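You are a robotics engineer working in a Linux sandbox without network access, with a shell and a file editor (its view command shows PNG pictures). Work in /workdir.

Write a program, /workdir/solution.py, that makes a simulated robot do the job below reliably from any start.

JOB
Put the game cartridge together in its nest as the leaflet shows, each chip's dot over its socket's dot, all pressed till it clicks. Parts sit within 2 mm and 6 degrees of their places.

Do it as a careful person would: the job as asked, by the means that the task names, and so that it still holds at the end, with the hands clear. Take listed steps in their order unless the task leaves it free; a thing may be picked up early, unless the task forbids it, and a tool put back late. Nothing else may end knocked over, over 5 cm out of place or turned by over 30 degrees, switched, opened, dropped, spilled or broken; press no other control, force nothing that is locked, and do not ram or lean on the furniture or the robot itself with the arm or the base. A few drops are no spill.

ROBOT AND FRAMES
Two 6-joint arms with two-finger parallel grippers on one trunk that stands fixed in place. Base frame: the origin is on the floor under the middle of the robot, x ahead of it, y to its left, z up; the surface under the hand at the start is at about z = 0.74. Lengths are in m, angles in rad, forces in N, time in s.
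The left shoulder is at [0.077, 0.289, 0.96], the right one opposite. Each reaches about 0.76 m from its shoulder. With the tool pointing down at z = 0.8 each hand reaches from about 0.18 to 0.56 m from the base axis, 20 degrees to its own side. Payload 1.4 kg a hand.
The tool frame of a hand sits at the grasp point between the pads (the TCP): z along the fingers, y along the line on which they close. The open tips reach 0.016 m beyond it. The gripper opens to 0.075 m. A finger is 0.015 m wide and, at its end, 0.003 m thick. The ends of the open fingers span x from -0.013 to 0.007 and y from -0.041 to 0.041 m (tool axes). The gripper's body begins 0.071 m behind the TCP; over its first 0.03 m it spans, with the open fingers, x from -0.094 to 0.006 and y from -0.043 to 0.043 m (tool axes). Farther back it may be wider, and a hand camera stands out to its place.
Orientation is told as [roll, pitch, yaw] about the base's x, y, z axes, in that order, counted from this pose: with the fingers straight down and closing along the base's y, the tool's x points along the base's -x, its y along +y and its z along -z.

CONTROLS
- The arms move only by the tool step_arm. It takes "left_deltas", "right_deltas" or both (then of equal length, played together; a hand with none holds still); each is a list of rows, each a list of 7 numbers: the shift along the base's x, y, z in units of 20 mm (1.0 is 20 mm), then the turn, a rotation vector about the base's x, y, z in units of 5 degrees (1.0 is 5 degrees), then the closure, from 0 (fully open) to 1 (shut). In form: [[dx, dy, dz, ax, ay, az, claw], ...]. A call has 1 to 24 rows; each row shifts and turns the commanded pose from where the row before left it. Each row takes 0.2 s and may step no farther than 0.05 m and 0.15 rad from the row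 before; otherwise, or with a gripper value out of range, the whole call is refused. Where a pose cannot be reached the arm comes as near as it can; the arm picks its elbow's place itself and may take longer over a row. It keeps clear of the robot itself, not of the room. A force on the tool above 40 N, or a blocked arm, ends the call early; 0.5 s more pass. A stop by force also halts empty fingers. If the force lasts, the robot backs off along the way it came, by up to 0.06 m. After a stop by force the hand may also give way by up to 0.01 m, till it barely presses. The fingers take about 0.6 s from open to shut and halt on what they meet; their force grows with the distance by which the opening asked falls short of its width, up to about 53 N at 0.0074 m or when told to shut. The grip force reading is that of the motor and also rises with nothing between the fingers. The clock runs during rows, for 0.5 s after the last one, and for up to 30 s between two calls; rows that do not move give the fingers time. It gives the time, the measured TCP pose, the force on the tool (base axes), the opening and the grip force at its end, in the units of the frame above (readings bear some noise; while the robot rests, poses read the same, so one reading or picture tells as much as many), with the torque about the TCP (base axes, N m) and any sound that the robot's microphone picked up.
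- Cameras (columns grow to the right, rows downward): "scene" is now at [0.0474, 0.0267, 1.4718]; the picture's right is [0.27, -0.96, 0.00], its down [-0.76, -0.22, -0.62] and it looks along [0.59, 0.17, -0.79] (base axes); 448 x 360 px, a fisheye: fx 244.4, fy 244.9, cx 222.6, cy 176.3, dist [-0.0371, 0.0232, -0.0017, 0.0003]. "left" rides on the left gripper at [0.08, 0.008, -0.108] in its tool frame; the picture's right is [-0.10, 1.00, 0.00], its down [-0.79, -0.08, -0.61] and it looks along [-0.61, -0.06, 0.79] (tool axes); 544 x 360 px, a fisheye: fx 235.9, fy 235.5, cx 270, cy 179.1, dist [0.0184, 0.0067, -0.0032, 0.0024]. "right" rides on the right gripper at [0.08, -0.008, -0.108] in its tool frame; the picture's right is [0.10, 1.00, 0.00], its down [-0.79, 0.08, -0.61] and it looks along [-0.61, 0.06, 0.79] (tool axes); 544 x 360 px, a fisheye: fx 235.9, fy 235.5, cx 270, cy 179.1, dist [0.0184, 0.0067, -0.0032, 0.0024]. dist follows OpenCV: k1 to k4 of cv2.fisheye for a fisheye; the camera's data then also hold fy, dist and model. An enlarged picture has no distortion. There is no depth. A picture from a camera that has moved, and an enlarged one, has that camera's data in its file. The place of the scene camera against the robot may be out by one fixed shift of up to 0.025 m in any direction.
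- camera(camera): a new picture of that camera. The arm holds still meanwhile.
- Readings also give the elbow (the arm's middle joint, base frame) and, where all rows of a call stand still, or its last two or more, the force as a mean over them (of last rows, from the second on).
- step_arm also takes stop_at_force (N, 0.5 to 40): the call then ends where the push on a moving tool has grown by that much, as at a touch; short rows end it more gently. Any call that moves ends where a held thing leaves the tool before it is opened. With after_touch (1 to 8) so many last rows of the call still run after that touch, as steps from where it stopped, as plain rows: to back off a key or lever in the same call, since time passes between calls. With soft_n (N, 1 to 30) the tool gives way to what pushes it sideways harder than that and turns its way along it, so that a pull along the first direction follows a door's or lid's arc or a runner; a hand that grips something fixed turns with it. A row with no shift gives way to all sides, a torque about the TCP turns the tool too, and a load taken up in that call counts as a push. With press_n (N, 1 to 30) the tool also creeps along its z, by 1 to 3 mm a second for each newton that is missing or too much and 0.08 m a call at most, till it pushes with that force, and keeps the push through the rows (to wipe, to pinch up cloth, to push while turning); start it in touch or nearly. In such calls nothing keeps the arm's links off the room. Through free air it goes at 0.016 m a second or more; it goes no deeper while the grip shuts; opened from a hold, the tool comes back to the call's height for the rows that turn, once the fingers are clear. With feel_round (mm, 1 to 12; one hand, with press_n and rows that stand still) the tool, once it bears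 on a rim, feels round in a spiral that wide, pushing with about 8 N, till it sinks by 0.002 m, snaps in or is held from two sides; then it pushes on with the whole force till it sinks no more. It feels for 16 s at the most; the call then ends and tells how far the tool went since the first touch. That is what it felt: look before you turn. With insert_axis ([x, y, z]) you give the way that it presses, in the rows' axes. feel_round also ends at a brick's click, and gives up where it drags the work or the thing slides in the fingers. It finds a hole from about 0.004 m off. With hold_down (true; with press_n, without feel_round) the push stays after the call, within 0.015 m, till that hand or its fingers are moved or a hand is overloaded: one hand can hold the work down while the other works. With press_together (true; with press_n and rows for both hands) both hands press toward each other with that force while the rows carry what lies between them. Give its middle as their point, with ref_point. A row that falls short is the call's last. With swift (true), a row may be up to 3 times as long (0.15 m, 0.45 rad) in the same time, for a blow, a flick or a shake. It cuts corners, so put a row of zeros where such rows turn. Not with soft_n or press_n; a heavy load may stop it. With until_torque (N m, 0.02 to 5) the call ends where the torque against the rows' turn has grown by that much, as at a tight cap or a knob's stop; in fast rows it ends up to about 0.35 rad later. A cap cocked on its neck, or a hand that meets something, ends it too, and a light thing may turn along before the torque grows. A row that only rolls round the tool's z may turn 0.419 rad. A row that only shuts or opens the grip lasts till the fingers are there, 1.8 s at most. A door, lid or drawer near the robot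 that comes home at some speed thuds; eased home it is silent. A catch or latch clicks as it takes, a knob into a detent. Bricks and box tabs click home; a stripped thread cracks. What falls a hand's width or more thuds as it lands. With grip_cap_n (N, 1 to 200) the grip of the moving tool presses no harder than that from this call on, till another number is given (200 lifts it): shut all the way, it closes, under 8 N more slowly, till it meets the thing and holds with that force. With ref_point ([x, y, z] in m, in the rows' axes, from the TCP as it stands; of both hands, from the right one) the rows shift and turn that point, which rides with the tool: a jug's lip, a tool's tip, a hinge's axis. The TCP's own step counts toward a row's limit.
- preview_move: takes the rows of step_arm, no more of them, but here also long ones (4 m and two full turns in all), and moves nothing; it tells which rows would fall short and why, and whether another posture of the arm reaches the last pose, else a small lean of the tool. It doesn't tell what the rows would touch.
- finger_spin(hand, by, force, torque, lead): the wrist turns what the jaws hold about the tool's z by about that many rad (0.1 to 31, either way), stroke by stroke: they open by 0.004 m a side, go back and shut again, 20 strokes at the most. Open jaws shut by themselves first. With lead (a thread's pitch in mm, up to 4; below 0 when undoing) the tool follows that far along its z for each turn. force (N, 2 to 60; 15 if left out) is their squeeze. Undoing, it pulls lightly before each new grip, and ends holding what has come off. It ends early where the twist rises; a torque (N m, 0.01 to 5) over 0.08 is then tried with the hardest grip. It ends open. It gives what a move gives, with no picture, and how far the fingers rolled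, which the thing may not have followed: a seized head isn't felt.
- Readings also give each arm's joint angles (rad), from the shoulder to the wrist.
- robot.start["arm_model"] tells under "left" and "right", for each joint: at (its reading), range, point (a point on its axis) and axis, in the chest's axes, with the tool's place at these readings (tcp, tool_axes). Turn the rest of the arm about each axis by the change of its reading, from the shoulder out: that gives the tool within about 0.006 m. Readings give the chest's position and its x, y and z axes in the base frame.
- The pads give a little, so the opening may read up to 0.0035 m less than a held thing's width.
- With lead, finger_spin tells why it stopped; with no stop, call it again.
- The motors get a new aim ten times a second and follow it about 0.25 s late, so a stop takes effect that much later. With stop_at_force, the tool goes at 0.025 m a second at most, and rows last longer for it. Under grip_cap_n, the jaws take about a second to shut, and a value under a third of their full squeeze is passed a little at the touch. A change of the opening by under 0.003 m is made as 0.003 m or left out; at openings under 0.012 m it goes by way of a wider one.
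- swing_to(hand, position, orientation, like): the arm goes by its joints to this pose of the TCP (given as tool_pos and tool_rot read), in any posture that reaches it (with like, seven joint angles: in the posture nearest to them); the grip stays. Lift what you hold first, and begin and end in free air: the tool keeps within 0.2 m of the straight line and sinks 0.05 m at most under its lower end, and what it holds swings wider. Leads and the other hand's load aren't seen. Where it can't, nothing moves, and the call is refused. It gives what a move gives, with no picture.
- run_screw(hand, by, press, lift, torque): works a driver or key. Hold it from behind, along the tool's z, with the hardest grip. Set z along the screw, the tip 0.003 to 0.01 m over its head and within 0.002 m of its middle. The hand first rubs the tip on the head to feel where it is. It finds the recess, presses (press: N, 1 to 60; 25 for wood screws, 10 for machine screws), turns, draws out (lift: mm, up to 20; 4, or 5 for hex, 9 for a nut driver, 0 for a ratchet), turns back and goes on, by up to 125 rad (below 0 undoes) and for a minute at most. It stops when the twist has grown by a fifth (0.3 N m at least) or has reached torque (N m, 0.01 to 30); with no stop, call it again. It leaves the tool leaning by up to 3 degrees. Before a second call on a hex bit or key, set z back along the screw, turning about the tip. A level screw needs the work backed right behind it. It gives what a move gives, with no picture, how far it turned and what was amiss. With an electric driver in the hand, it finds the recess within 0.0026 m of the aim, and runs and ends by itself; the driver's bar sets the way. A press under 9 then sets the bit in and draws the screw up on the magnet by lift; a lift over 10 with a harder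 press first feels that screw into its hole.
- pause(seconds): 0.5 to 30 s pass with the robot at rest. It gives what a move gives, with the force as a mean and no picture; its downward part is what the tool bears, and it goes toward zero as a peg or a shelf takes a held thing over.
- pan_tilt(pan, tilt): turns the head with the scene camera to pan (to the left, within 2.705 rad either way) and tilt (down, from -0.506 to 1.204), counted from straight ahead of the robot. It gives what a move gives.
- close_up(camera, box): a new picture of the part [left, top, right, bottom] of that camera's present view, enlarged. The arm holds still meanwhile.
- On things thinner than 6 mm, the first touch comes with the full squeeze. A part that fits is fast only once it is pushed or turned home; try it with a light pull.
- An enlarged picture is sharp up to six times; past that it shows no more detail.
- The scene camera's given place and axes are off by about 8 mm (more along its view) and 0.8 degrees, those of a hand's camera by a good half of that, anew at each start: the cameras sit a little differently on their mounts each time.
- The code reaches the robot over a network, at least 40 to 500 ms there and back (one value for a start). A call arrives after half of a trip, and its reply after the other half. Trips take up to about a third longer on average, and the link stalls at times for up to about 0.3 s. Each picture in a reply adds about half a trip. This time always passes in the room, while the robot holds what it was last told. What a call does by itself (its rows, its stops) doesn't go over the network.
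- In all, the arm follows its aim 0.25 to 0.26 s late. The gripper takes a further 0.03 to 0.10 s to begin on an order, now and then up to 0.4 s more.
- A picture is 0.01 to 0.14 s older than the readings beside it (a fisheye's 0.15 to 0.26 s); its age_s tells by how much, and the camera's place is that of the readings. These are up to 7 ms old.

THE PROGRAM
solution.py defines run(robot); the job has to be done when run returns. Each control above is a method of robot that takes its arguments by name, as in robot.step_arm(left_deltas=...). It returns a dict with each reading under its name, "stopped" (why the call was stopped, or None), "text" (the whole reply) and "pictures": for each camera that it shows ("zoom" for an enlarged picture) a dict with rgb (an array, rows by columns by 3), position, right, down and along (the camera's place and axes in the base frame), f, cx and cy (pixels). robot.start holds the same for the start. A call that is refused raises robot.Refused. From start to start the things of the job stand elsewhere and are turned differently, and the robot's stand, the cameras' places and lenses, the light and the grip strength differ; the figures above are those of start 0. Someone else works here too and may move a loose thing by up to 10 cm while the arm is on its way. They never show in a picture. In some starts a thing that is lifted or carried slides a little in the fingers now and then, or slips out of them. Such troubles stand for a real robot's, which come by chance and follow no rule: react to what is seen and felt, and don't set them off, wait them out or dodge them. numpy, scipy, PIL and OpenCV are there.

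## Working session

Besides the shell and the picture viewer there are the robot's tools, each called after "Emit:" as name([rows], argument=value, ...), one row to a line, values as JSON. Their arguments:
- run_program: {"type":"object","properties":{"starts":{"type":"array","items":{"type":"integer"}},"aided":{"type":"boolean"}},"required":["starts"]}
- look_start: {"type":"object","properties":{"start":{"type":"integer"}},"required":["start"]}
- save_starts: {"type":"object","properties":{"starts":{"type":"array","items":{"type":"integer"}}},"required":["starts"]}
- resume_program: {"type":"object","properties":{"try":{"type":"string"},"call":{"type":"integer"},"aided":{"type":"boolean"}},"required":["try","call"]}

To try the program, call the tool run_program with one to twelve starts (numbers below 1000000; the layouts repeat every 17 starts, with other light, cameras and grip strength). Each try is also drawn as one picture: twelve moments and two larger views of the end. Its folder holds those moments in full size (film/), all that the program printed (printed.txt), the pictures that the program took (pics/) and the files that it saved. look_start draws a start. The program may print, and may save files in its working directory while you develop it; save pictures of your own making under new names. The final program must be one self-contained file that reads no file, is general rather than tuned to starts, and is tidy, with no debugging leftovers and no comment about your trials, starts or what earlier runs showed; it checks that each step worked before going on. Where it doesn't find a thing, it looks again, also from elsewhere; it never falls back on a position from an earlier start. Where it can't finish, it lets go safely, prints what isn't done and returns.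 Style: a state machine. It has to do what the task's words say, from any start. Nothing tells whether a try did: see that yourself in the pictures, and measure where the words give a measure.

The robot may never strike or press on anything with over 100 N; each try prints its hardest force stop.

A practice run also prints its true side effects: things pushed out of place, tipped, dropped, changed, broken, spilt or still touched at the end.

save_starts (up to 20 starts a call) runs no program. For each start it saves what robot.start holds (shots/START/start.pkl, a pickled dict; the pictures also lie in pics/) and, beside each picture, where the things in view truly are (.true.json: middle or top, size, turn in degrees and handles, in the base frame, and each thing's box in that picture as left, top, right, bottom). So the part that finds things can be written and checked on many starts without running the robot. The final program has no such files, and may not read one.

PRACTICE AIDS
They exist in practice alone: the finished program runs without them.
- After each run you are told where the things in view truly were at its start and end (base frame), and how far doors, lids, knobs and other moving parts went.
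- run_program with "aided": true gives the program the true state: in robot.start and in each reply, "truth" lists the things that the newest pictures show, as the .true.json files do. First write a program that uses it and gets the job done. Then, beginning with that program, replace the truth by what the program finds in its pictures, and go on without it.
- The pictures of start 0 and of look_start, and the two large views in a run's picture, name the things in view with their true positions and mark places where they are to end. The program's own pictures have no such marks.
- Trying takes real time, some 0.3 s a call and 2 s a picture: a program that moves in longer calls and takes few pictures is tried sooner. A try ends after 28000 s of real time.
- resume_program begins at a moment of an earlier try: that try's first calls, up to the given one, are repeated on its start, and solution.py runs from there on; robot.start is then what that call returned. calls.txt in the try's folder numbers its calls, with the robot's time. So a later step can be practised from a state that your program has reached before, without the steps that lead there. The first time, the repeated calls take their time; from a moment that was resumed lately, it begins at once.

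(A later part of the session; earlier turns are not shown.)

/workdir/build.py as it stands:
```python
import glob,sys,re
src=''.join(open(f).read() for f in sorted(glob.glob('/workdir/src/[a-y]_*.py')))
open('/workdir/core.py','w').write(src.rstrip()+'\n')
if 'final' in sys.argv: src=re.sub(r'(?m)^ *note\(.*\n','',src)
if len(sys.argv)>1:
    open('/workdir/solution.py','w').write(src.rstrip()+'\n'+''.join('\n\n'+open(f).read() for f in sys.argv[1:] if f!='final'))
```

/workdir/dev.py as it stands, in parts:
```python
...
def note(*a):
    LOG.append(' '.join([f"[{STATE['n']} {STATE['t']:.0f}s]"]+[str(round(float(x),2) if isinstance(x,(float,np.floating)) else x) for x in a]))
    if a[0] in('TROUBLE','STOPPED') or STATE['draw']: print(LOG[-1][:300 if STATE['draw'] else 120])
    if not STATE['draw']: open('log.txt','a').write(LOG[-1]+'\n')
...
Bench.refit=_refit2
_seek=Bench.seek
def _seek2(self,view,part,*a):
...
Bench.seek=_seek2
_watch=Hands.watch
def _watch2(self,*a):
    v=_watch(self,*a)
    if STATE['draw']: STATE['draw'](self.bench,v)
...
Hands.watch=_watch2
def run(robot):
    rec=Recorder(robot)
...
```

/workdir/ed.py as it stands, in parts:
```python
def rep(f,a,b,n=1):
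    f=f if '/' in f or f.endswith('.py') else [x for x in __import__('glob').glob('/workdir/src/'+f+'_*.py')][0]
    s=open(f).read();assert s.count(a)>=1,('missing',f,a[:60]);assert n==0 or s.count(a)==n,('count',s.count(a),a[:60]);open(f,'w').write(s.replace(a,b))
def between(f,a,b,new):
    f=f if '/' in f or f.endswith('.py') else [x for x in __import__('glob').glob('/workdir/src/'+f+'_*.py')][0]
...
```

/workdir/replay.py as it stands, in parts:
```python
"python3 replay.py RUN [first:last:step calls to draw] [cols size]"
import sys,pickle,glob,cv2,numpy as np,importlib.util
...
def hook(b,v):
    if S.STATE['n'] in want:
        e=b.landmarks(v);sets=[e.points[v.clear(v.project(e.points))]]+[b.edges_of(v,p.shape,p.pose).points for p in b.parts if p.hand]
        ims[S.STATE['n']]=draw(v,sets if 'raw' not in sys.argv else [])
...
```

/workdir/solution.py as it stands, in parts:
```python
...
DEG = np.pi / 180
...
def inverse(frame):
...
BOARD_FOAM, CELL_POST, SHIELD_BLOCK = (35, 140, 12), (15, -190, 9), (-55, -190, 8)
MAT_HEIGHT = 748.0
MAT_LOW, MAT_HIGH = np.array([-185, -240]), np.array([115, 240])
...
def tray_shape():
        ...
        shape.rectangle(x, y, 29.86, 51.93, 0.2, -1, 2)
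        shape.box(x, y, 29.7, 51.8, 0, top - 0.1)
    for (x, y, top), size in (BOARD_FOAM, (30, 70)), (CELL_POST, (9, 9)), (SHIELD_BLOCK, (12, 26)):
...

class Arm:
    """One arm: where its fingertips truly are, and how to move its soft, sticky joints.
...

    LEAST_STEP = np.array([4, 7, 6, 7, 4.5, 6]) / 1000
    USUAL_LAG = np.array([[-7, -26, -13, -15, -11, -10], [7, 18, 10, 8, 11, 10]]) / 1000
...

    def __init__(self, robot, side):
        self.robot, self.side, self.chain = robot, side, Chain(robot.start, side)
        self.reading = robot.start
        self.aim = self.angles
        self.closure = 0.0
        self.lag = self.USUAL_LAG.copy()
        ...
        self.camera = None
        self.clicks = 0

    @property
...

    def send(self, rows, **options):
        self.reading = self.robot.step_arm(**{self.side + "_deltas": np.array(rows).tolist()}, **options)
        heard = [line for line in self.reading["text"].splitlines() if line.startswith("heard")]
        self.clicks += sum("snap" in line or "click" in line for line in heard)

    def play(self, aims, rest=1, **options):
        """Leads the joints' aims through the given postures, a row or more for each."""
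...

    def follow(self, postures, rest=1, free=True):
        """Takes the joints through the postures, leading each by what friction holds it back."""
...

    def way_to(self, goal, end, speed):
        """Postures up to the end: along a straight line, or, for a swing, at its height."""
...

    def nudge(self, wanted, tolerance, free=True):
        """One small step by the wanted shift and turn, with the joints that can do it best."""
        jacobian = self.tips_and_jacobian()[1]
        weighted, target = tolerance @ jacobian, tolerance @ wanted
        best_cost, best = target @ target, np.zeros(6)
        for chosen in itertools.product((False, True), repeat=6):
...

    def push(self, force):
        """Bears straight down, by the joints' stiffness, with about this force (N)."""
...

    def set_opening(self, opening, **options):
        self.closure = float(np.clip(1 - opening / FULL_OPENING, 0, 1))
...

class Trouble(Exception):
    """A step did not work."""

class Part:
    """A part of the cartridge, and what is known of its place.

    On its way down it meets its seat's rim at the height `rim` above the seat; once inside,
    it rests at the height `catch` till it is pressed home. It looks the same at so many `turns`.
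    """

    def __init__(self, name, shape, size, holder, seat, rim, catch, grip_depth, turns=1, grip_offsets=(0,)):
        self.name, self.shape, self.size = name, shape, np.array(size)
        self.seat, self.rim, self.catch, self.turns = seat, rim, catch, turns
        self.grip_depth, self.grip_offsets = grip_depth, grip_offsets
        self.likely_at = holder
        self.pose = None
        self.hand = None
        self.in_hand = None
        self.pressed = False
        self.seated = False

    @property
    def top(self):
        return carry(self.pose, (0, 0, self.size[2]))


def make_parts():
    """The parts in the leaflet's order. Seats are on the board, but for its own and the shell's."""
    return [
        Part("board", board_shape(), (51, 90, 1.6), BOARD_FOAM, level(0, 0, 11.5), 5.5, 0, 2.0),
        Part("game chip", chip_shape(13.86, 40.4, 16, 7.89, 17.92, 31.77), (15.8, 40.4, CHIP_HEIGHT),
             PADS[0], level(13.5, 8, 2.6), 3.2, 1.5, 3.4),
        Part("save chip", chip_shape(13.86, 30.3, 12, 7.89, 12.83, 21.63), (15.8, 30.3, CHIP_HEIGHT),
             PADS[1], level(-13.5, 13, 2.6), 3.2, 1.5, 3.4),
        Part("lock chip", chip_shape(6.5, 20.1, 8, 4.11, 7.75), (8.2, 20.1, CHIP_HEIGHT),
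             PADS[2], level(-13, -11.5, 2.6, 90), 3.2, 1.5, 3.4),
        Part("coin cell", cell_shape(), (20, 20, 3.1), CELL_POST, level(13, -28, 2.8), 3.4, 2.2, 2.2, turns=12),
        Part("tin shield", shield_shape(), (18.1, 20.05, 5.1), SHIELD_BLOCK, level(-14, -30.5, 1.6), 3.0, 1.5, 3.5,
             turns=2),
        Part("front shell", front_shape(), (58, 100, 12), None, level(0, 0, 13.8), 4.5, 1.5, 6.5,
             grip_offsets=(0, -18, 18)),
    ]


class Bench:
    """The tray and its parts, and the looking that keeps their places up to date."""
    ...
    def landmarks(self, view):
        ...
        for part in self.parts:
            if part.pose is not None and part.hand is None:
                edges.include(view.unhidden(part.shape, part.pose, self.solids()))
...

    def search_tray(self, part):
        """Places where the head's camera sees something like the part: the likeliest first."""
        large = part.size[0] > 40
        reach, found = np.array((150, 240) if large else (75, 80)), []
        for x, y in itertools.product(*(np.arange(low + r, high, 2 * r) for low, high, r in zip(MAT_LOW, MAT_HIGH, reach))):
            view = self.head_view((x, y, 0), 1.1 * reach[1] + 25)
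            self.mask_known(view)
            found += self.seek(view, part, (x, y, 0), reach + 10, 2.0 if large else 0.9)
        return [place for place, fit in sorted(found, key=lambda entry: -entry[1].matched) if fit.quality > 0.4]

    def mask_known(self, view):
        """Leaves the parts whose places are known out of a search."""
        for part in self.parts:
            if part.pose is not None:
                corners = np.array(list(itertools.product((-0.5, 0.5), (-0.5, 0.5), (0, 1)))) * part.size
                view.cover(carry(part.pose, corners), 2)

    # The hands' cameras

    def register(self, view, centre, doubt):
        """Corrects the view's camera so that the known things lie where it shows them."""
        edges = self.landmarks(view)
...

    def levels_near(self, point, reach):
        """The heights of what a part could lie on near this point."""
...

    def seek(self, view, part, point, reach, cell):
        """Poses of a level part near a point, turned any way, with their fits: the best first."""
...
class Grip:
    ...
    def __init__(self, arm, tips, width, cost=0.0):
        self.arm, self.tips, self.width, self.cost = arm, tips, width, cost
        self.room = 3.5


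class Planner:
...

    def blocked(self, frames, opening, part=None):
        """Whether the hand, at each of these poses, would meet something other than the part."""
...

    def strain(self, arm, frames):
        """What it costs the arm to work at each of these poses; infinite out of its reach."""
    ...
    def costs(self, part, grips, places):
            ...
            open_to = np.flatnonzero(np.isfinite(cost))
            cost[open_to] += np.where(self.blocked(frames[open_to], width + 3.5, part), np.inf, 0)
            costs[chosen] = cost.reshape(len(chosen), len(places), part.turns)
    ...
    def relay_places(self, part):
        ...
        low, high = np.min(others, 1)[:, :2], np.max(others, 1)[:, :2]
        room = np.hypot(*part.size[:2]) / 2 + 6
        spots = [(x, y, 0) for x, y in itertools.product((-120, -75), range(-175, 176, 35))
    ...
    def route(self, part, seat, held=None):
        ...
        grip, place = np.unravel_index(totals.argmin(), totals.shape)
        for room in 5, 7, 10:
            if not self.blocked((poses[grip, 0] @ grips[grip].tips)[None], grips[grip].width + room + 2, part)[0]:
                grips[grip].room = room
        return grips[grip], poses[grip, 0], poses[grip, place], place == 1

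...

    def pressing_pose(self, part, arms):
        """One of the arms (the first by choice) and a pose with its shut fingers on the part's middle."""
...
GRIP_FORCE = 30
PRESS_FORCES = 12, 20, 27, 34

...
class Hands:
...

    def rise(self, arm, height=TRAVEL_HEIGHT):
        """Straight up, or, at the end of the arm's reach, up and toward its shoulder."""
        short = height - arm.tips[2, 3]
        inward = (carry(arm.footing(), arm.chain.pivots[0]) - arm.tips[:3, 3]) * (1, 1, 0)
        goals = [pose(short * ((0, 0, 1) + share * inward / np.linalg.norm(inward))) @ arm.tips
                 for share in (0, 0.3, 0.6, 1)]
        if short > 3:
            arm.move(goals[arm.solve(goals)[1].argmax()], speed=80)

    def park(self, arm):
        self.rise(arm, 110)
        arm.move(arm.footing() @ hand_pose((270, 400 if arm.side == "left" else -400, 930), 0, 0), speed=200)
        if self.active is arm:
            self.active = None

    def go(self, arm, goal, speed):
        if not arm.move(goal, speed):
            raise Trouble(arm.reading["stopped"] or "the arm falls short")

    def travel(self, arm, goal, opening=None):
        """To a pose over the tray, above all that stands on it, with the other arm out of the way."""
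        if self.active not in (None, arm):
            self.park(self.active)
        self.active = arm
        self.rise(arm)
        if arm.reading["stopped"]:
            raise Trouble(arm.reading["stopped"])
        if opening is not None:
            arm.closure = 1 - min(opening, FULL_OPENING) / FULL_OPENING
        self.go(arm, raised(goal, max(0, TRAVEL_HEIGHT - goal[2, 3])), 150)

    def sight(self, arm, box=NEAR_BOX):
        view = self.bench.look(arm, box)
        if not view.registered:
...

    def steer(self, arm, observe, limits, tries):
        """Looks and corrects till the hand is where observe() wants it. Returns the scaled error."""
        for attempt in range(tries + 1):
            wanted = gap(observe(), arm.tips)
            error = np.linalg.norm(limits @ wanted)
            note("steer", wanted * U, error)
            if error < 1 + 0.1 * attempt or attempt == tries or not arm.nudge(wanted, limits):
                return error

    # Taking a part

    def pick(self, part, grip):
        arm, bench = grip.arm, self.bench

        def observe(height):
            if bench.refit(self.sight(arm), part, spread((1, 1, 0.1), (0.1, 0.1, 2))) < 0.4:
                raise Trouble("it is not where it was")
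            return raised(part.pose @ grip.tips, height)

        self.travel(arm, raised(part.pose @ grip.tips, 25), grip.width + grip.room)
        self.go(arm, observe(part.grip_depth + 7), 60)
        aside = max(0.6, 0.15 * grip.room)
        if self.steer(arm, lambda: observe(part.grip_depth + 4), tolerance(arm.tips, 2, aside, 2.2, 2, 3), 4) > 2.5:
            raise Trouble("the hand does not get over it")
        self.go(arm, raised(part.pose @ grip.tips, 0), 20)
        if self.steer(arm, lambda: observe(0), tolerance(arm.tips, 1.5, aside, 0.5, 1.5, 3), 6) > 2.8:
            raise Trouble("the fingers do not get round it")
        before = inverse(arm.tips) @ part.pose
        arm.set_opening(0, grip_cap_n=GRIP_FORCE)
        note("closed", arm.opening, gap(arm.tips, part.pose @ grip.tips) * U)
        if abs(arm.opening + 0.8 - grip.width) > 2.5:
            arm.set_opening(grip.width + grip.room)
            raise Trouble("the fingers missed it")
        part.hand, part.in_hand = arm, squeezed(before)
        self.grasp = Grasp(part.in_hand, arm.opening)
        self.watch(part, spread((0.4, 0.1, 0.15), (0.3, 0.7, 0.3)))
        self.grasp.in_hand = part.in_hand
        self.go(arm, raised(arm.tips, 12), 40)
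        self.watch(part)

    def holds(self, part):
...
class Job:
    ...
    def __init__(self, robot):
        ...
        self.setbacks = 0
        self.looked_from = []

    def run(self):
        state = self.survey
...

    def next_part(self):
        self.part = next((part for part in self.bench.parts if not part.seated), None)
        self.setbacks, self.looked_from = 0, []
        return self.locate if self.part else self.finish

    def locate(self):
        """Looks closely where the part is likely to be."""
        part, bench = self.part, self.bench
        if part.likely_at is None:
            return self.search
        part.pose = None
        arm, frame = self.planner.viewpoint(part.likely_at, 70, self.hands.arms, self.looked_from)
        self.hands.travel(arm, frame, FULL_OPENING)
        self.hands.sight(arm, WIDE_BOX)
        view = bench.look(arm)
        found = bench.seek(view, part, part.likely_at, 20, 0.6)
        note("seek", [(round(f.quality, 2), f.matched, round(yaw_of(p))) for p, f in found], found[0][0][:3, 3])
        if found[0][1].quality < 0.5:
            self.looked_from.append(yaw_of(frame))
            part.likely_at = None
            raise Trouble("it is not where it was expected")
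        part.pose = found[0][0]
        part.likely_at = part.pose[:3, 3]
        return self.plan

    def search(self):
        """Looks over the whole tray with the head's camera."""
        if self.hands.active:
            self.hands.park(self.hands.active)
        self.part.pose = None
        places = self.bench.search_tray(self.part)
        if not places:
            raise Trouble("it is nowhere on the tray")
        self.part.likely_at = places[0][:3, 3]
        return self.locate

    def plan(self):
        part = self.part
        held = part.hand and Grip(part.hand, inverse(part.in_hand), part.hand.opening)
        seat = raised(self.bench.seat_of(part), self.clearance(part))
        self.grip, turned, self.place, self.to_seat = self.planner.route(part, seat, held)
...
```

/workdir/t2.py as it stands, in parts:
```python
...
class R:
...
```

View /workdir/v/a.png

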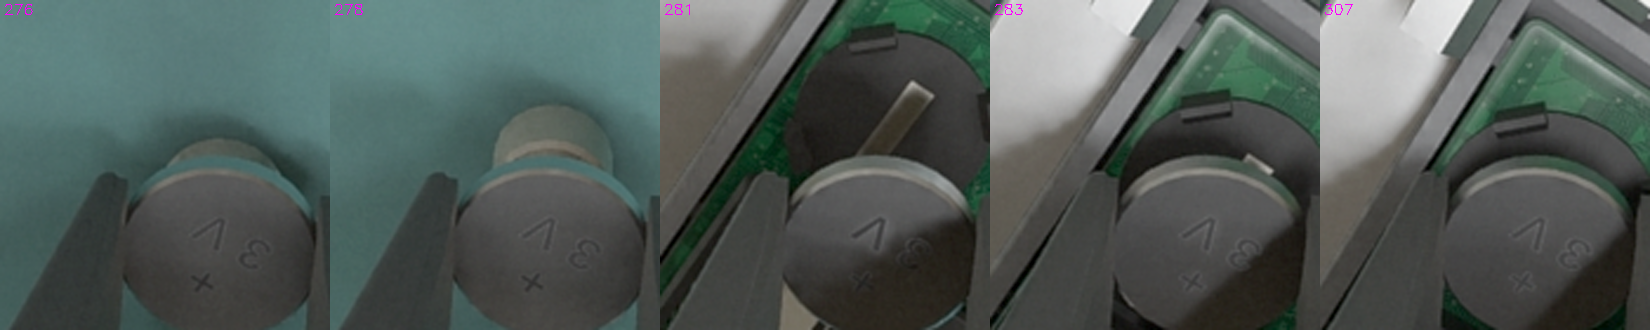

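```bash
cd /workdir; python3 - <<'E'
from ed import *
# ---- arm
between('d','    LEAST_STEP =','    def __init__(self, robot, side):\n        self.robot','''    # Per joint; where there are two rows, the first is for turning backward.
    USUAL_LAG = np.array([[-7, -26, -11, -14, -11, -11], [7, 17, 9, 7, 11, 10]]) / 1000
    BREAKAWAY = np.array([[0, -15, 0, 0, 0, 0], [0, 5, 0, 0, 0, 0]]) / 1000
    LEAST_STEP = np.array([[4, 25, 7, 7, 4.5, 6], [4, 13, 7, 7, 4.5, 6]]) / 1000
    STEP_SCATTER = np.array([[1.5, 7, 3.5, 3, 2, 2], [1.5, 3.5, 3.5, 3, 2, 2]]) / 1000
    STIFFNESS = np.array([80, 80, 80, 40, 10, 10]) * 1000

''')
rep('d','''        self.clicks = 0
''','''        self.adrift = False
        self.emptied = False
        self.sounds = []
''')
between('d','    def send(','    def play(','''    def send(self, rows, **options):
        self.reading = self.robot.step_arm(**{self.side + "_deltas": np.array(rows).tolist()}, **options)
        self.sounds += [line for line in self.reading["text"].splitlines() if line.startswith("heard")]
        self.emptied |= "left the tool" in (self.reading["stopped"] or "")

''')
rep('d','''                self.aim = self.angles
                return False''','''                self.aim, self.adrift = self.angles, True
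                return False''')
between('d','    def follow(','    def way_to(','''    def find_aim(self):
        """After a stop the motors' aim is not known: a swing of all joints to and fro shows it."""
        self.adrift, trails = False, []
        for aim in self.aim + 0.08 * np.array([1, -1, -1, 1, 1, 1]), self.aim:
            self.play([np.clip(aim, self.chain.low, self.chain.high)])
            trails.append(self.aim - self.angles)
        self.aim = self.aim - np.mean(trails, 0) + self.lag.mean(0)

    def follow(self, postures, free=True):
        """Takes the joints through the postures, leading each by what friction holds it back."""
        way = np.diff(np.vstack([self.angles, postures]), axis=0)
        turning = np.abs(way) > 1e-4
        lead = np.where(turning, by_sense(self.lag, way), self.lag.mean(0))
        lead[:-1][:1] += by_sense(self.BREAKAWAY, way[0])
        done = self.play(postures + lead)
        if done and free and not self.adrift:
            self.learn_lag(self.angles - postures[0] + way[0], way[-1] * turning[-1], way.sum(0))
        return done

    def learn_lag(self, moved, last_way, whole_way):
        for joint in np.flatnonzero(last_way):
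            sense = int(last_way[joint] > 0)
            if abs(moved[joint]) > 0.003:
                surprise = np.clip((self.aim - self.angles)[joint] - self.lag[sense, joint], -0.015, 0.015)
                self.lag[:, joint] += 0.15 * surprise
                self.lag[sense, joint] += 0.2 * surprise
            elif abs(whole_way[joint]) > 0.99 * self.LEAST_STEP[sense, joint]:
                self.lag[sense, joint] += 0.002 * np.sign(last_way[joint])
        self.lag = np.clip(self.lag, self.USUAL_LAG - 0.018, self.USUAL_LAG + 0.018)

''')
between('d','    def nudge(','    def push(','''    def nudge(self, wanted, tolerance):
        """One small step by the wanted shift and turn, with the joints that can do it best."""
        weighted, target = tolerance @ self.tips_and_jacobian()[1], tolerance @ wanted
        best_cost, best = np.inf, None
        for chosen in list(itertools.product((False, True), repeat=6))[1:]:
            moving, step = np.array(chosen), np.zeros(6)
            step[moving] = np.linalg.lstsq(weighted[:, moving], target, rcond=None)[0]
            step = np.sign(step) * np.maximum(np.abs(step), by_sense(self.LEAST_STEP, step))
            scatter = weighted * by_sense(self.STEP_SCATTER, step) * moving
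            cost = ((weighted @ step - target) ** 2).sum() + (scatter ** 2).sum()
            if cost < best_cost:
                best_cost, best = cost, step
        return self.follow(np.clip(self.angles + best, self.chain.low, self.chain.high)[None])

    def slant(self):
        """How the fingertips shift and turn for each mm that the shoulder alone lifts them."""
        column = self.tips_and_jacobian()[1][:, 1]
        return column / column[2]

    def sink(self, depth):
        """Down by the shoulder alone, which lets no other joint's friction spoil the way."""
        step = np.eye(6)[1] * -depth / self.tips_and_jacobian()[1][2, 1]
        first = self.angles + np.where(step > 0, self.lag[1], self.lag.mean(0))
        return self.play([first + share * step for share in (0.4, 0.6, 0.8, 1)])

''')
rep('d','''class Arm:''','''def by_sense(table, way):
    return np.where(way > 0, table[1], table[0])


class Arm:''')
rep('d','''        jacobian = self.tips_and_jacobian()[1]
        self.doubt[:6, :6] += np.eye(6) * (0.0002 * force) ** 2
''','''        jacobian = self.tips_and_jacobian()[1]
        self.doubt[:6, :6] += np.eye(6) * (0.0001 * force) ** 2
''')
# ---- bench
between('e','class Part:','class Bench','''class Part:
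    """A part of the cartridge, and what is known of its place.

    On its way down it meets its seat's rim at the height `rim` above the seat; once inside,
    it rests at the height `catch` till it is pressed home. It looks the same at so many `turns`.
    """

    def __init__(self, name, shape, size, holder, seat, rim, catch, grip_depth, turns=1, grip_offsets=(0,)):
        self.name, self.shape, self.size = name, shape, np.array(size)
        self.seat, self.rim, self.catch, self.turns = seat, rim, catch, turns
        self.grip_depth, self.grip_offsets = grip_depth, grip_offsets
        self.likely_at = holder
        self.pose = None
        self.measured = False
        self.hand = self.in_hand = None
        self.seated = False

    @property
    def top(self):
        return carry(self.pose, (0, 0, self.size[2]))

    @property
    def radius(self):
        return np.hypot(*self.size[:2]) / 2


def make_parts():
    """The parts in the leaflet's order. Seats are on the board, but for its own and the shell's."""
    return [
        Part("board", board_shape(), (51, 90, 1.6), BOARD_FOAM, level(0, 0, 11.5), 5.0, 0, 2.0),
        Part("game chip", chip_shape(13.86, 40.4, 16, 7.89, 17.92, 31.77), (15.8, 40.4, CHIP_HEIGHT),
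             PADS[0], level(13.5, 8, 2.6), 3.1, 1.5, 3.4),
        Part("save chip", chip_shape(13.86, 30.3, 12, 7.89, 12.83, 21.63), (15.8, 30.3, CHIP_HEIGHT),
             PADS[1], level(-13.5, 13, 2.6), 3.1, 1.5, 3.4),
        Part("lock chip", chip_shape(6.5, 20.1, 8, 4.11, 7.75), (8.2, 20.1, CHIP_HEIGHT),
             PADS[2], level(-13, -11.5, 2.6, 90), 3.1, 1.5, 3.4),
        Part("coin cell", cell_shape(), (19.6, 19.6, 3.1), CELL_POST, level(13, -28, 2.8), 3.6, 2.0, 2.5, turns=12),
        Part("tin shield", shield_shape(), (18.1, 20.05, 5.1), SHIELD_BLOCK, level(-14, -30.5, 1.6), 2.8, 1.4, 3.5,
             turns=2),
        Part("front shell", front_shape(), (58, 100, 12), None, level(0, 0, 13.8), 3.8, 1.8, 6.5,
             grip_offsets=(0, -18, 18)),
    ]


''')
rep('e','if part.pose is not None and part.hand is None:','if part.measured:')
between('e','    def search_tray(','    # The hands','''    def search_tray(self, part):
        """Poses at which the head's camera sees something like the part: the likeliest first."""
        if part.radius > 40:
            middles, reach, cell = [(-55, 0, 0)], np.array([190, 290]), 2.2
        else:
            middles, reach, cell = itertools.product((-135, 30), (-210, -70, 70, 210), [0]), np.array([90, 80]), 0.9
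        found = []
        for middle in middles:
            view = self.head_view(middle, reach.max() + 20)
            self.mask_others(view, part)
            found += self.seek(view, part, middle, reach, cell)
        return [place for place, fit in sorted(found, key=lambda entry: -entry[1].matched) if fit.quality > 0.4]

    def mask_others(self, view, part):
        """Leaves the small parts out of the search for another part."""
        corners = np.array(list(itertools.product((-0.5, 0.5), (-0.5, 0.5), (0, 1))))
        for other in self.parts[1:-1]:
            if other is not part:
                view.cover(carry(pose(other.likely_at) if other.pose is None else other.pose, corners * other.size), 1)

''')
between('e','    def levels_near(','    def seek(','''    def levels_near(self, point, reach, without):
        """The heights of what a part could lie on near this point."""
        inside = np.minimum(point[:2] - MAT_LOW, MAT_HIGH - point[:2]).min()
        heights = {height for height, near in ((0, inside > -reach), (TABLE, inside < reach)) if near}
        for shape, place in self.solids(without):
            local = carry(inverse(place), point)[:2]
            near = (np.maximum(shape.boxes[:, 0, :2] - local, local - shape.boxes[:, 1, :2]) < reach).all(1)
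            heights |= set(np.round(place[2, 3] + shape.boxes[near, 1, 2], 1))
        return sorted(height for height in heights if height < 30)

    def find_near(self, view, part, point, reach):
        """The part's pose near a point and how well it matches: level, unless a tilt fits far better."""
        point = np.array(point, float)
        found = []
        for height in thinned(self.levels_near(point, reach, part), 2.5):
            found += self.seek(view, part, np.r_[point[:2], height], reach, 0.6 if part.radius < 40 else 1.0)
        found.sort(key=lambda entry: -entry[1].matched)
        if not found:
            return None, 0.0
        place, best = found[0]
        for holder in PADS + (BOARD_FOAM, CELL_POST, SHIELD_BLOCK):
            if np.linalg.norm(place[:3, 3] - holder) < 5 and best.quality > 0.5:
                return self.lay_on(view, part, place, holder[2])
        heights = self.levels_near(place[:3, 3], part.radius, part)
        place, quality = max((self.lay_on(view, part, place, height) for height in heights), key=lambda entry: entry[1])
        if len(heights) > 1:
            loose = [self.settle(view, part, start, spread((3, 3, 2), (6, 6, 5)), (12, 9, 7, 5, 4, 3, 2, 2))
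                     for start, _ in found[:4]]
            tilted, gain = max(loose, key=lambda entry: entry[1])
            note("tilted", quality, gain, tilt_of(tilted), tilted[:3, 3])
            if gain > quality + 0.12:
                return tilted, gain
        return place, quality

    def lay_on(self, view, part, place, height):
        """The pose and match of the part if it lies level at this height, on the same line of sight."""
        top, eye = carry(place, (0, 0, part.size[2])), view.camera[:3, 3]
        top = eye + (top - eye) * (height + part.size[2] - eye[2]) / (top[2] - eye[2])
        return self.settle(view, part, level(*top[:2], height, yaw_of(place)), spread((2, 2, 0.05), (0.05, 0.05, 3)))

    def settle(self, view, part, place, doubt, reaches=(5, 4, 3, 2, 2)):
        edges = view.unhidden(part.shape, place, [(part.shape, place)])
        fit = view.fit(edges, carry(place, (0, 0, part.size[2])), doubt, reaches=reaches)
        return fit.motion @ place, fit.matched / max(fit.seen, 0.6 * len(edges.points))

''')
rep('e','''class Trouble(''','''def thinned(heights, step):
    kept = []
    for height in heights:
        if not kept or height > kept[-1] + step:
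            kept.append(height)
    return kept


class Trouble(''')
rep('b','MAT_HEIGHT = 748.0','MAT_HEIGHT, TABLE = 748.0, -8.0')
rep('b','shape.box(x, y, 29.7, 51.8, 0, top - 0.1)','shape.box(x, y, 29.7, 51.8, 0, top)')
# ---- plan
rep('f','''        self.room = 3.5
''','')
between('f','        for room in 5, 7, 10','        return grips[grip]','')
between('f','    def blocked(','    def strain(','''    def blocked(self, frames, opening, part=None, margin=0.3):
        """Whether the hand, at each of these poses, would meet something other than the part."""
        points = hand_points(opening) @ np.swapaxes(frames[:, :3, :3], 1, 2) + frames[:, None, :3, 3]
        x, y, z = np.moveaxis(points, 2, 0)
        over_mat = ((points[..., :2] > MAT_LOW) & (points[..., :2] < MAT_HIGH)).all(2)
        hit = z < np.where(over_mat, 0, TABLE) - 0.5
        hit |= (x > LEAFLET_FOOT + LEAFLET_LEAN * z - 6 - 3 * margin) & (np.abs(y) < 220) & (z < 270)
        for shape, place in self.bench.solids(without=part):
            local = carry(inverse(place), points)
            for low, high in shape.boxes:
                hit |= ((local > low - margin) & (local < high + (margin, margin, -0.3))).all(2)
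        return hit.any(1)

    def crowding(self, frames, opening, part):
        """What it costs to work close to other things; infinite where the hand does not fit."""
        return np.where(self.blocked(frames, opening, part), np.inf, self.blocked(frames, opening, part, 2.2) * 0.7)

    def room(self, tips, width, part):
        """By how much the fingers can open around a part."""
        return max([3.5] + [room for room in (5, 7, 10) if not self.blocked(tips[None], width + room, part, 1)[0]])

''')
rep('f','cost[open_to] += np.where(self.blocked(frames[open_to], width + 3.5, part), np.inf, 0)','cost[open_to] += self.crowding(frames[open_to], width + 3.5, part)')
rep('f','room = np.hypot(*part.size[:2]) / 2 + 6','room = part.radius + 6')
between('f','    def pressing_pose','','''    def pressing_pose(self, part, seat, arms):
        """One of the arms (the first by choice) and a pose with its shut fingers on the seated part."""
        choices = list(itertools.product(range(-180, 180, 15), PITCHES))
        frames = np.array([tips_on(carry(seat, (0, 0, part.size[2])), *choice, 0.3) for choice in choices])
        crowding = self.crowding(frames, 0, part)
        costs = np.array([self.strain(arm, frames) + crowding + 3 * rank + [
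            (pitch / 20) ** 2 + abs(yaw - yaw_of(arm.tips)) / 200 for yaw, pitch in choices]
            for rank, arm in enumerate(arms)])
        if not np.isfinite(costs.min()):
            raise Trouble("no hand gets there to press")
        arm, choice = np.unravel_index(costs.argmin(), costs.shape)
        return arms[arm], frames[choice]


''')
# ---- skills
between('g','    def rise(','    def sight(','''    def rise(self, arm, height=TRAVEL_HEIGHT):
        """Straight up, or, at the end of the arm's reach, up and toward its shoulder."""
        short = height - arm.tips[2, 3]
        inward = (carry(arm.footing(), arm.chain.pivots[0]) - arm.tips[:3, 3]) * (1, 1, 0)
        goals = [pose(max(short, 12) * ((0, 0, 1) + share * inward / np.linalg.norm(inward))) @ arm.tips
                 for share in (0, 0.3, 0.6, 1)]
        return short < 4 or arm.move(goals[arm.solve(goals)[1].argmax()], speed=80)

    def park(self, arm):
        if not self.rise(arm, 110):
            self.rise(arm, 70)
        arm.move(arm.footing() @ hand_pose((270, 400 if arm.side == "left" else -400, 930), 0, 0), speed=200)
        if self.active is arm:
            self.active = None

    def go(self, arm, goal, speed):
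        if not arm.move(goal, speed):
            raise Trouble("the arm did not get there")

    def travel(self, arm, goal, opening=None):
        """To a pose over the tray, above all that stands on it, with the other arm out of the way."""
        if self.active not in (None, arm):
            self.park(self.active)
        self.active = arm
        if not self.rise(arm, TRAVEL_HEIGHT + 20 * arm.adrift):
            raise Trouble("the hand did not rise")
        if arm.adrift:
            arm.find_aim()
        if opening is not None:
            arm.closure = 1 - min(opening, FULL_OPENING) / FULL_OPENING
        self.go(arm, raised(goal, max(0, TRAVEL_HEIGHT - goal[2, 3])), 150)

''')
between('g','    def steer(','','''    def steer(self, arm, observe, limits, tries):
        """Looks and corrects till the hand is where observe() wants it. Returns the scaled error."""
        for attempt in range(tries + 1):
            wanted = gap(observe(), arm.tips)
            error = np.linalg.norm(limits @ wanted)
            note("steer", wanted * U, error)
            if error < 1 + 0.07 * attempt or attempt == tries:
                return error
            if not arm.nudge(wanted, limits):
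                raise Trouble("the arm was stopped")

    def land(self, arm, observe, limits, depth):
        """Lines the hand up on the shoulder's arc through the pose that observe() gives, and sinks past it."""
        slant = arm.slant()
        limits = limits.copy()
        limits[[0, 1, 3, 4, 5], 2] -= limits[[0, 1, 3, 4, 5]] @ slant
        goal = None

        def hover():
            nonlocal goal
            goal = observe()
            return twist(HOVER * slant, goal[:3, 3]) @ goal

        self.go(arm, raised(hover(), 1), 40)
        if self.steer(arm, hover, limits, 10) > 3:
            raise Trouble("the hand does not line up")
        arm.sink(arm.tips[2, 3] - goal[2, 3] + depth)

    # Taking a part

    def pick(self, part, grip):
        arm, bench = grip.arm, self.bench

        def observe(height):
            if bench.refit(self.sight(arm), part, spread((1, 1, 0.1), (0.1, 0.1, 2))) < 0.4:
                raise Trouble("it is not where it was")
            return raised(part.pose @ grip.tips, height)

        room = self.planner.room(part.pose @ grip.tips, grip.width, part)
        aside = max(0.6, 0.15 * room)
        self.travel(arm, raised(part.pose @ grip.tips, 25), grip.width + room)
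        self.go(arm, observe(part.grip_depth + 6), 60)
        if self.steer(arm, lambda: observe(part.grip_depth + 5), tolerance(arm.tips, 2, aside, 3, 2.5, 3), 4) > 2.5:
            raise Trouble("the hand does not get over it")
        self.go(arm, part.pose @ grip.tips, 20)
        if self.steer(arm, lambda: observe(0), tolerance(arm.tips, 1.8, aside, 0.55, 2.5, 3), 8) > 2.5:
            raise Trouble("the fingers do not get round it")
        before = inverse(arm.tips) @ part.pose
        arm.emptied = False
        arm.set_opening(0, grip_cap_n=GRIP_FORCE)
        note("closed", arm.opening, gap(arm.tips, part.pose @ grip.tips) * U)
        part.measured = False
        if abs(arm.opening + 0.8 - grip.width) > 2.5:
            arm.set_opening(grip.width + room)
            raise Trouble("the fingers missed it")
        part.hand, part.in_hand = arm, squeezed(before)
        self.grasp = Grasp(part.in_hand, arm.opening)
        self.watch(part, spread((0.4, 0.1, 0.05), (0.3, 0.4, 0.3)))
        self.grasp.in_hand = part.in_hand
        self.go(arm, raised(arm.tips, 14), 40)
        self.watch(part)

    def holds(self, part):
        return part.hand is not None and not part.hand.emptied and part.hand.opening > self.grasp.opening - 2.5

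    def watch(self, part, doubt=spread((0.15, 0.1, 0.15), (0.3, 0.6, 0.3)), box=NEAR_BOX):
        """Looks at the part in the hand, and at what lies beyond it."""
        arm, grasp = part.hand, self.grasp
        if not self.holds(part):
            raise Trouble("it slipped out of the fingers")
        part.in_hand = grasp.in_hand
        view = self.bench.look(arm, box)
        axes = np.kron(np.eye(2), arm.tips[:3, :3])
        doubt = axes @ doubt @ axes.T
        edges = self.bench.edges_of(view, part.shape, part.pose)
        fit = view.fit(edges, part.top, doubt)
        if fit.quality < 0.7 * grasp.quality:
            swings = [twist(np.r_[0, 0, z, angle * DEG * arm.tips[:3, 1]], arm.tips[:3, 3])
                      for z in (-4, -2, 0, 2) for angle in range(-32, 33, 8)]
            others = [view.fit(edges, part.top, 4 * doubt, guess) for guess in view.search(edges, swings, 10, 0.6)]
            note("SLID?", fit.quality, [round(o.quality, 2) for o in others], grasp.quality)
            fit = max([fit] + [other for other in others if other.matched > 1.3 * fit.matched], key=lambda f: f.matched)
        if fit.quality < 0.35:
            return view
        part.pose = fit.motion @ part.pose
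        part.in_hand = inverse(arm.tips) @ part.pose
        slide = gap(part.in_hand, grasp.in_hand)
        note("watch", fit.quality, fit.seen, slide * U)
        grasp.quality = max(fit.quality, 0.9 * grasp.quality)
        extent = np.linalg.norm(slide[:3]) + np.linalg.norm(slide[3:]) * part.size[0] / 2
        if extent > 1:
            note("SLID", slide * U)
            grasp.in_hand = part.in_hand
        if extent > 3:
            raise Trouble("it slid in the fingers")
        return view

    # Putting it down

    def let_down(self, part, seat):
        """Lines the part up over its seat and lowers it. Tells whether it got inside the rim."""
        def observe():
            if not self.watch(part).registered:
                raise Trouble("the hand's camera shows nothing known")
            return raised(seat, part.rim - 0.4) @ inverse(part.in_hand)

        self.land(part.hand, observe, tolerance(seat, 0.4, 0.4, 2.5, 2, np.degrees(0.4 / part.radius)), 5)
        observe()
        offset = gap(part.pose, seat)
        note("landed", offset * U)
        return offset[2] < part.rim - 0.6 and np.hypot(*offset[:2]) < 1.4

    def set_down(self, part, place):
        arm = part.hand
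        for height in 14, 5:
            self.bench.look(arm, WIDE_BOX)
            self.go(arm, raised(place, height) @ inverse(part.in_hand), 50)
        self.bench.look(arm, WIDE_BOX)
        arm.move(raised(place, -4) @ inverse(part.in_hand), speed=20, free=False)
        arm.push(3)
        registered = self.bench.look(arm, WIDE_BOX).registered
        note("set", gap(part.pose, place) * U)
        if registered and part.pose[2, 3] > place[2, 3] + 6:
            raise Trouble("something lies where it was to be put down")

    def release(self, part):
        arm = part.hand
        self.bench.carry_along(arm)
        width = self.grasp.opening + 0.8
        arm.set_opening(max(width + self.planner.room(arm.tips, width, part), 12.5))
        part.hand, part.likely_at = None, part.pose[:3, 3]
        arm.move(raised(arm.tips, 16), speed=50)

    def press(self, part, seat):
        """Presses on a part with shut fingers, harder and harder till it clicks. Tells whether it did."""
        arm, goal = self.planner.pressing_pose(part, seat, self.arms)

        def observe():
            self.sight(arm)
            return raised(goal, part.catch)

        self.travel(arm, raised(goal, 15), 0)
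        self.land(arm, observe, tolerance(goal, *np.clip(part.size[:1] / 8, 0.9, 2).repeat(2), 2.5, 3, 6), 3)
        heard, errors = len(arm.sounds), arm.errors.copy()
        for force in PRESS_FORCES:
            if not arm.push(force) or arm.clicked_since(heard):
                break
        note("bore", force, arm.reading[arm.side + "_wrist_force"])
        arm.push(0)
        arm.errors = errors
        arm.move(raised(arm.tips, 16), speed=50)
        return arm.clicked_since(heard)


''')
rep('g','PRESS_FORCES = 12, 20, 27, 34','PRESS_FORCES = 8, 16, 22, 27, 32\nHOVER = 3.5')
rep('d','''    def set_opening(''','''    def clicked_since(self, count):
        return any("snap" in sound or "click" in sound for sound in self.sounds[count:])

    def set_opening(''')
# ---- job
between('h','    def next_part(','def run(robot)','''    def next_part(self):
        self.part = next((part for part in self.bench.parts if not part.seated), None)
        self.setbacks, self.looked_from, self.candidates = 0, [], []
        return self.locate if self.part else self.finish

    def locate(self):
        """Looks closely where the part is likely to be."""
        part, bench = self.part, self.bench
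        if part.likely_at is None:
            return self.search
        part.measured = False
        arm, frame = self.planner.viewpoint(part.likely_at, 70, self.hands.arms, self.looked_from)
        self.looked_from.append(yaw_of(frame))
        self.hands.travel(arm, frame, FULL_OPENING)
        self.hands.sight(arm, WIDE_BOX)
        view = bench.look(arm)
        bench.mask_others(view, part)
        for reach in 12, 55:
            place, quality = bench.find_near(view, part, part.likely_at, reach)
            note("seek", reach, quality, place is not None and np.r_[place[:3, 3], yaw_of(place), tilt_of(place)])
            if quality > 0.62:
                part.pose, part.likely_at, part.measured = place, place[:3, 3], True
                self.looked_from, self.candidates = [], []
                return self.plan
        if len(self.looked_from) % 2 == 0:
            part.likely_at = None
        raise Trouble("it is not where it was expected")

    def search(self):
        """Looks over the whole tray with the head's camera."""
        self.part.pose = None
        if not self.candidates:
            if self.hands.active:
                self.hands.park(self.hands.active)
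            self.candidates = self.bench.search_tray(self.part)[:2]
        if not self.candidates:
            raise Trouble("it is nowhere on the tray")
        self.part.likely_at, self.looked_from = self.candidates.pop(0)[:3, 3], []
        return self.locate

    def plan(self):
        """Chooses the arm and the grip, and whether the part must be put down on its way."""
        part = self.part
        held = part.hand and Grip(part.hand, inverse(part.in_hand), part.hand.opening)
        release_height = part.catch or 2.8
        seat = raised(self.bench.seat_of(part), release_height)
        self.grip, turned, self.place, self.to_seat = self.planner.route(part, seat, held)
        if self.to_seat:
            self.place = raised(self.place, -release_height)
        note("route", self.grip.arm.side, self.grip.width, yaw_of(turned @ self.grip.tips), np.degrees(np.arcsin(-self.grip.tips[2, 0])), self.to_seat, self.place[:3, 3], yaw_of(self.place @ self.grip.tips))
        if held:
            return self.carry
        part.pose = turned
        return self.pick

    def pick(self):
        self.hands.pick(self.part, self.grip)
        return self.carry

    def carry(self):
        part = self.part
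        self.hands.travel(part.hand, raised(self.place, 25) @ inverse(part.in_hand))
        self.hands.watch(part)
        return self.insert if self.to_seat else self.set_down

    def set_down(self):
        """Puts the part down, so that it can be taken with another grip."""
        self.hands.set_down(self.part, self.place)
        self.hands.release(self.part)
        return self.locate

    def insert(self):
        part, hands = self.part, self.hands
        hands.go(part.hand, raised(self.place, part.rim + 12) @ inverse(part.in_hand), 60)
        for attempt in range(3):
            if attempt:
                hands.go(part.hand, raised(part.hand.tips, 12), 40)
            if hands.let_down(part, self.place):
                break
        hands.release(part)
        self.clicked, self.presses = False, 0
        return self.inspect

    def inspect(self):
        """Measures how the part lies in its seat."""
        part, bench = self.part, self.bench
        part.measured, part.pose = False, raised(self.place, part.catch)
        view = self.hands.sight(self.hands.active)
        play = 0.1 if self.clicked else 0.3
        fits = []
        for height in 0, part.catch, part.rim:
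            part.pose = raised(self.place, height)
            fits.append((bench.refit(view, part, spread((play, play, 1.5), (1, 1, 1))), part.pose))
        quality, part.pose = max(fits, key=lambda entry: entry[0])
        offset = gap(part.pose, self.place)
        note("rest", quality, offset * U, self.clicked)
        if quality < 0.45 or np.hypot(*offset[:2]) > 1.3 or offset[2] > part.rim or tilt_of(part.pose) > 7:
            raise Trouble("it is not in its seat")
        if self.clicked or (offset[2] < 0.8 and (self.presses or not part.catch)):
            shift = offset[:2] * (not part.catch)
            part.pose = pose((*shift, 0)) @ self.place @ level(0, 0, 0, offset[5] / DEG * (not part.catch))
            part.measured = part.seated = True
            return self.next_part
        if self.presses == 2:
            raise Trouble("it does not go home")
        return self.press

    def press(self):
        self.presses += 1
        self.clicked = self.hands.press(self.part, self.place)
        return self.inspect

    def recover(self, trouble):
        """Decides how to go on after a step has failed."""
        note("TROUBLE", trouble)
        part = self.part
        self.setbacks += 1
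        if part and part.hand and not self.hands.holds(part):
            part.likely_at = part.hand.tips[:3, 3] * (1, 1, 0)
            part.hand = part.pose = None
        if part is None or self.setbacks > SETBACKS_PER_PART:
            print(f"Giving up on {'the ' + part.name if part else 'the job'}: {trouble}.")
            return self.finish
        return self.plan if part.hand else self.locate

    def finish(self):
        if self.hands.active:
            self.hands.park(self.hands.active)
        missing = [part.name for part in self.bench.parts if not part.seated]
        print("Not in place: " + ", ".join(missing) + "." if missing else "The cartridge is together.")


''')
rep('h','''        self.looked_from = []

    def run''','''        self.looked_from, self.candidates = [], []
        self.clicked, self.presses = False, 0

    def run''')
rep('dev.py',"def _watch2(self,*a):\n    v=_watch(self,*a)","def _watch2(self,*a,**k):\n    v=_watch(self,*a,**k)")
between('dev.py','_seek=Bench.seek','_watch=Hands','''_near=Bench.find_near
def _near2(self,view,part,*a):
    f=_near(self,view,part,*a)
    if STATE['draw'] and f[0] is not None:
        o=part.pose;part.pose=f[0];STATE['draw'](self,view);part.pose=o
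    return f
Bench.find_near=_near2
''')
rep('replay.py','for p in b.parts if p.hand]','for p in b.parts if p.pose is not None and not p.measured]')
rep('dev.py',"if a[0] in('TROUBLE','STOPPED') or STATE['draw']: print(LOG[-1][:300 if STATE['draw'] else 120])","if STATE['draw']: print(LOG[-1][:300])")
E
cat > mock.py <<'E'
"quick offline check of vision parts on recorded pictures"
E
python3 build.py dev.py; python3 -m pyflakes solution.py 2>&1 | head; python3 replay.py 010_start6 30 2>&1 | tail -12 | cut -c1-150
```

```text
python3.13: No module named pyflakes
[23 38s]   reg q 0.9 639 [ 0.82  0.18  0.5  -0.05 -0.11  0.07] sd [1.  0.9 0.9]
[23 38s] steer [-0.9  -0.51  0.66  0.18  0.36  0.19] 0.71
[25 40s]   reg q 0.88 639 [-0.71  1.46 -0.7   0.07  0.21  0.17] sd [1.  0.9 0.9]
[25 40s] steer [-0.19  0.07 -0.69  0.05  0.38 -0.05] 1.27
[27 42s]   reg q 0.89 633 [-0.2  -0.45 -0.07 -0.05  0.04 -0.04] sd [1.  0.9 0.9]
[27 42s] steer [ 0.34  0.76 -0.03 -0.68  0.47  0.39] 0.6
[28 44s] closed 49.8 [-0.44 -1.15  0.03  0.68 -0.47 -0.45]
[29 44s]   reg q 0.0 0 [ 0.  0.  0. -0. -0. -0.] sd [1.  0.9 0.9]
[29 44s] watch 0.89 596 [-0.08 -0.01  0.01 -0.31 -0.02 -0.16]
[31 46s]   reg q 0.0 0 [ 0.  0.  0. -0. -0. -0.] sd [1.5 1.3 1.3]
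[31 46s] watch 0.89 598 [-0.05  0.01  0.06 -0.16 -0.1  -0.03]
[31 46s] STATE carry board
```

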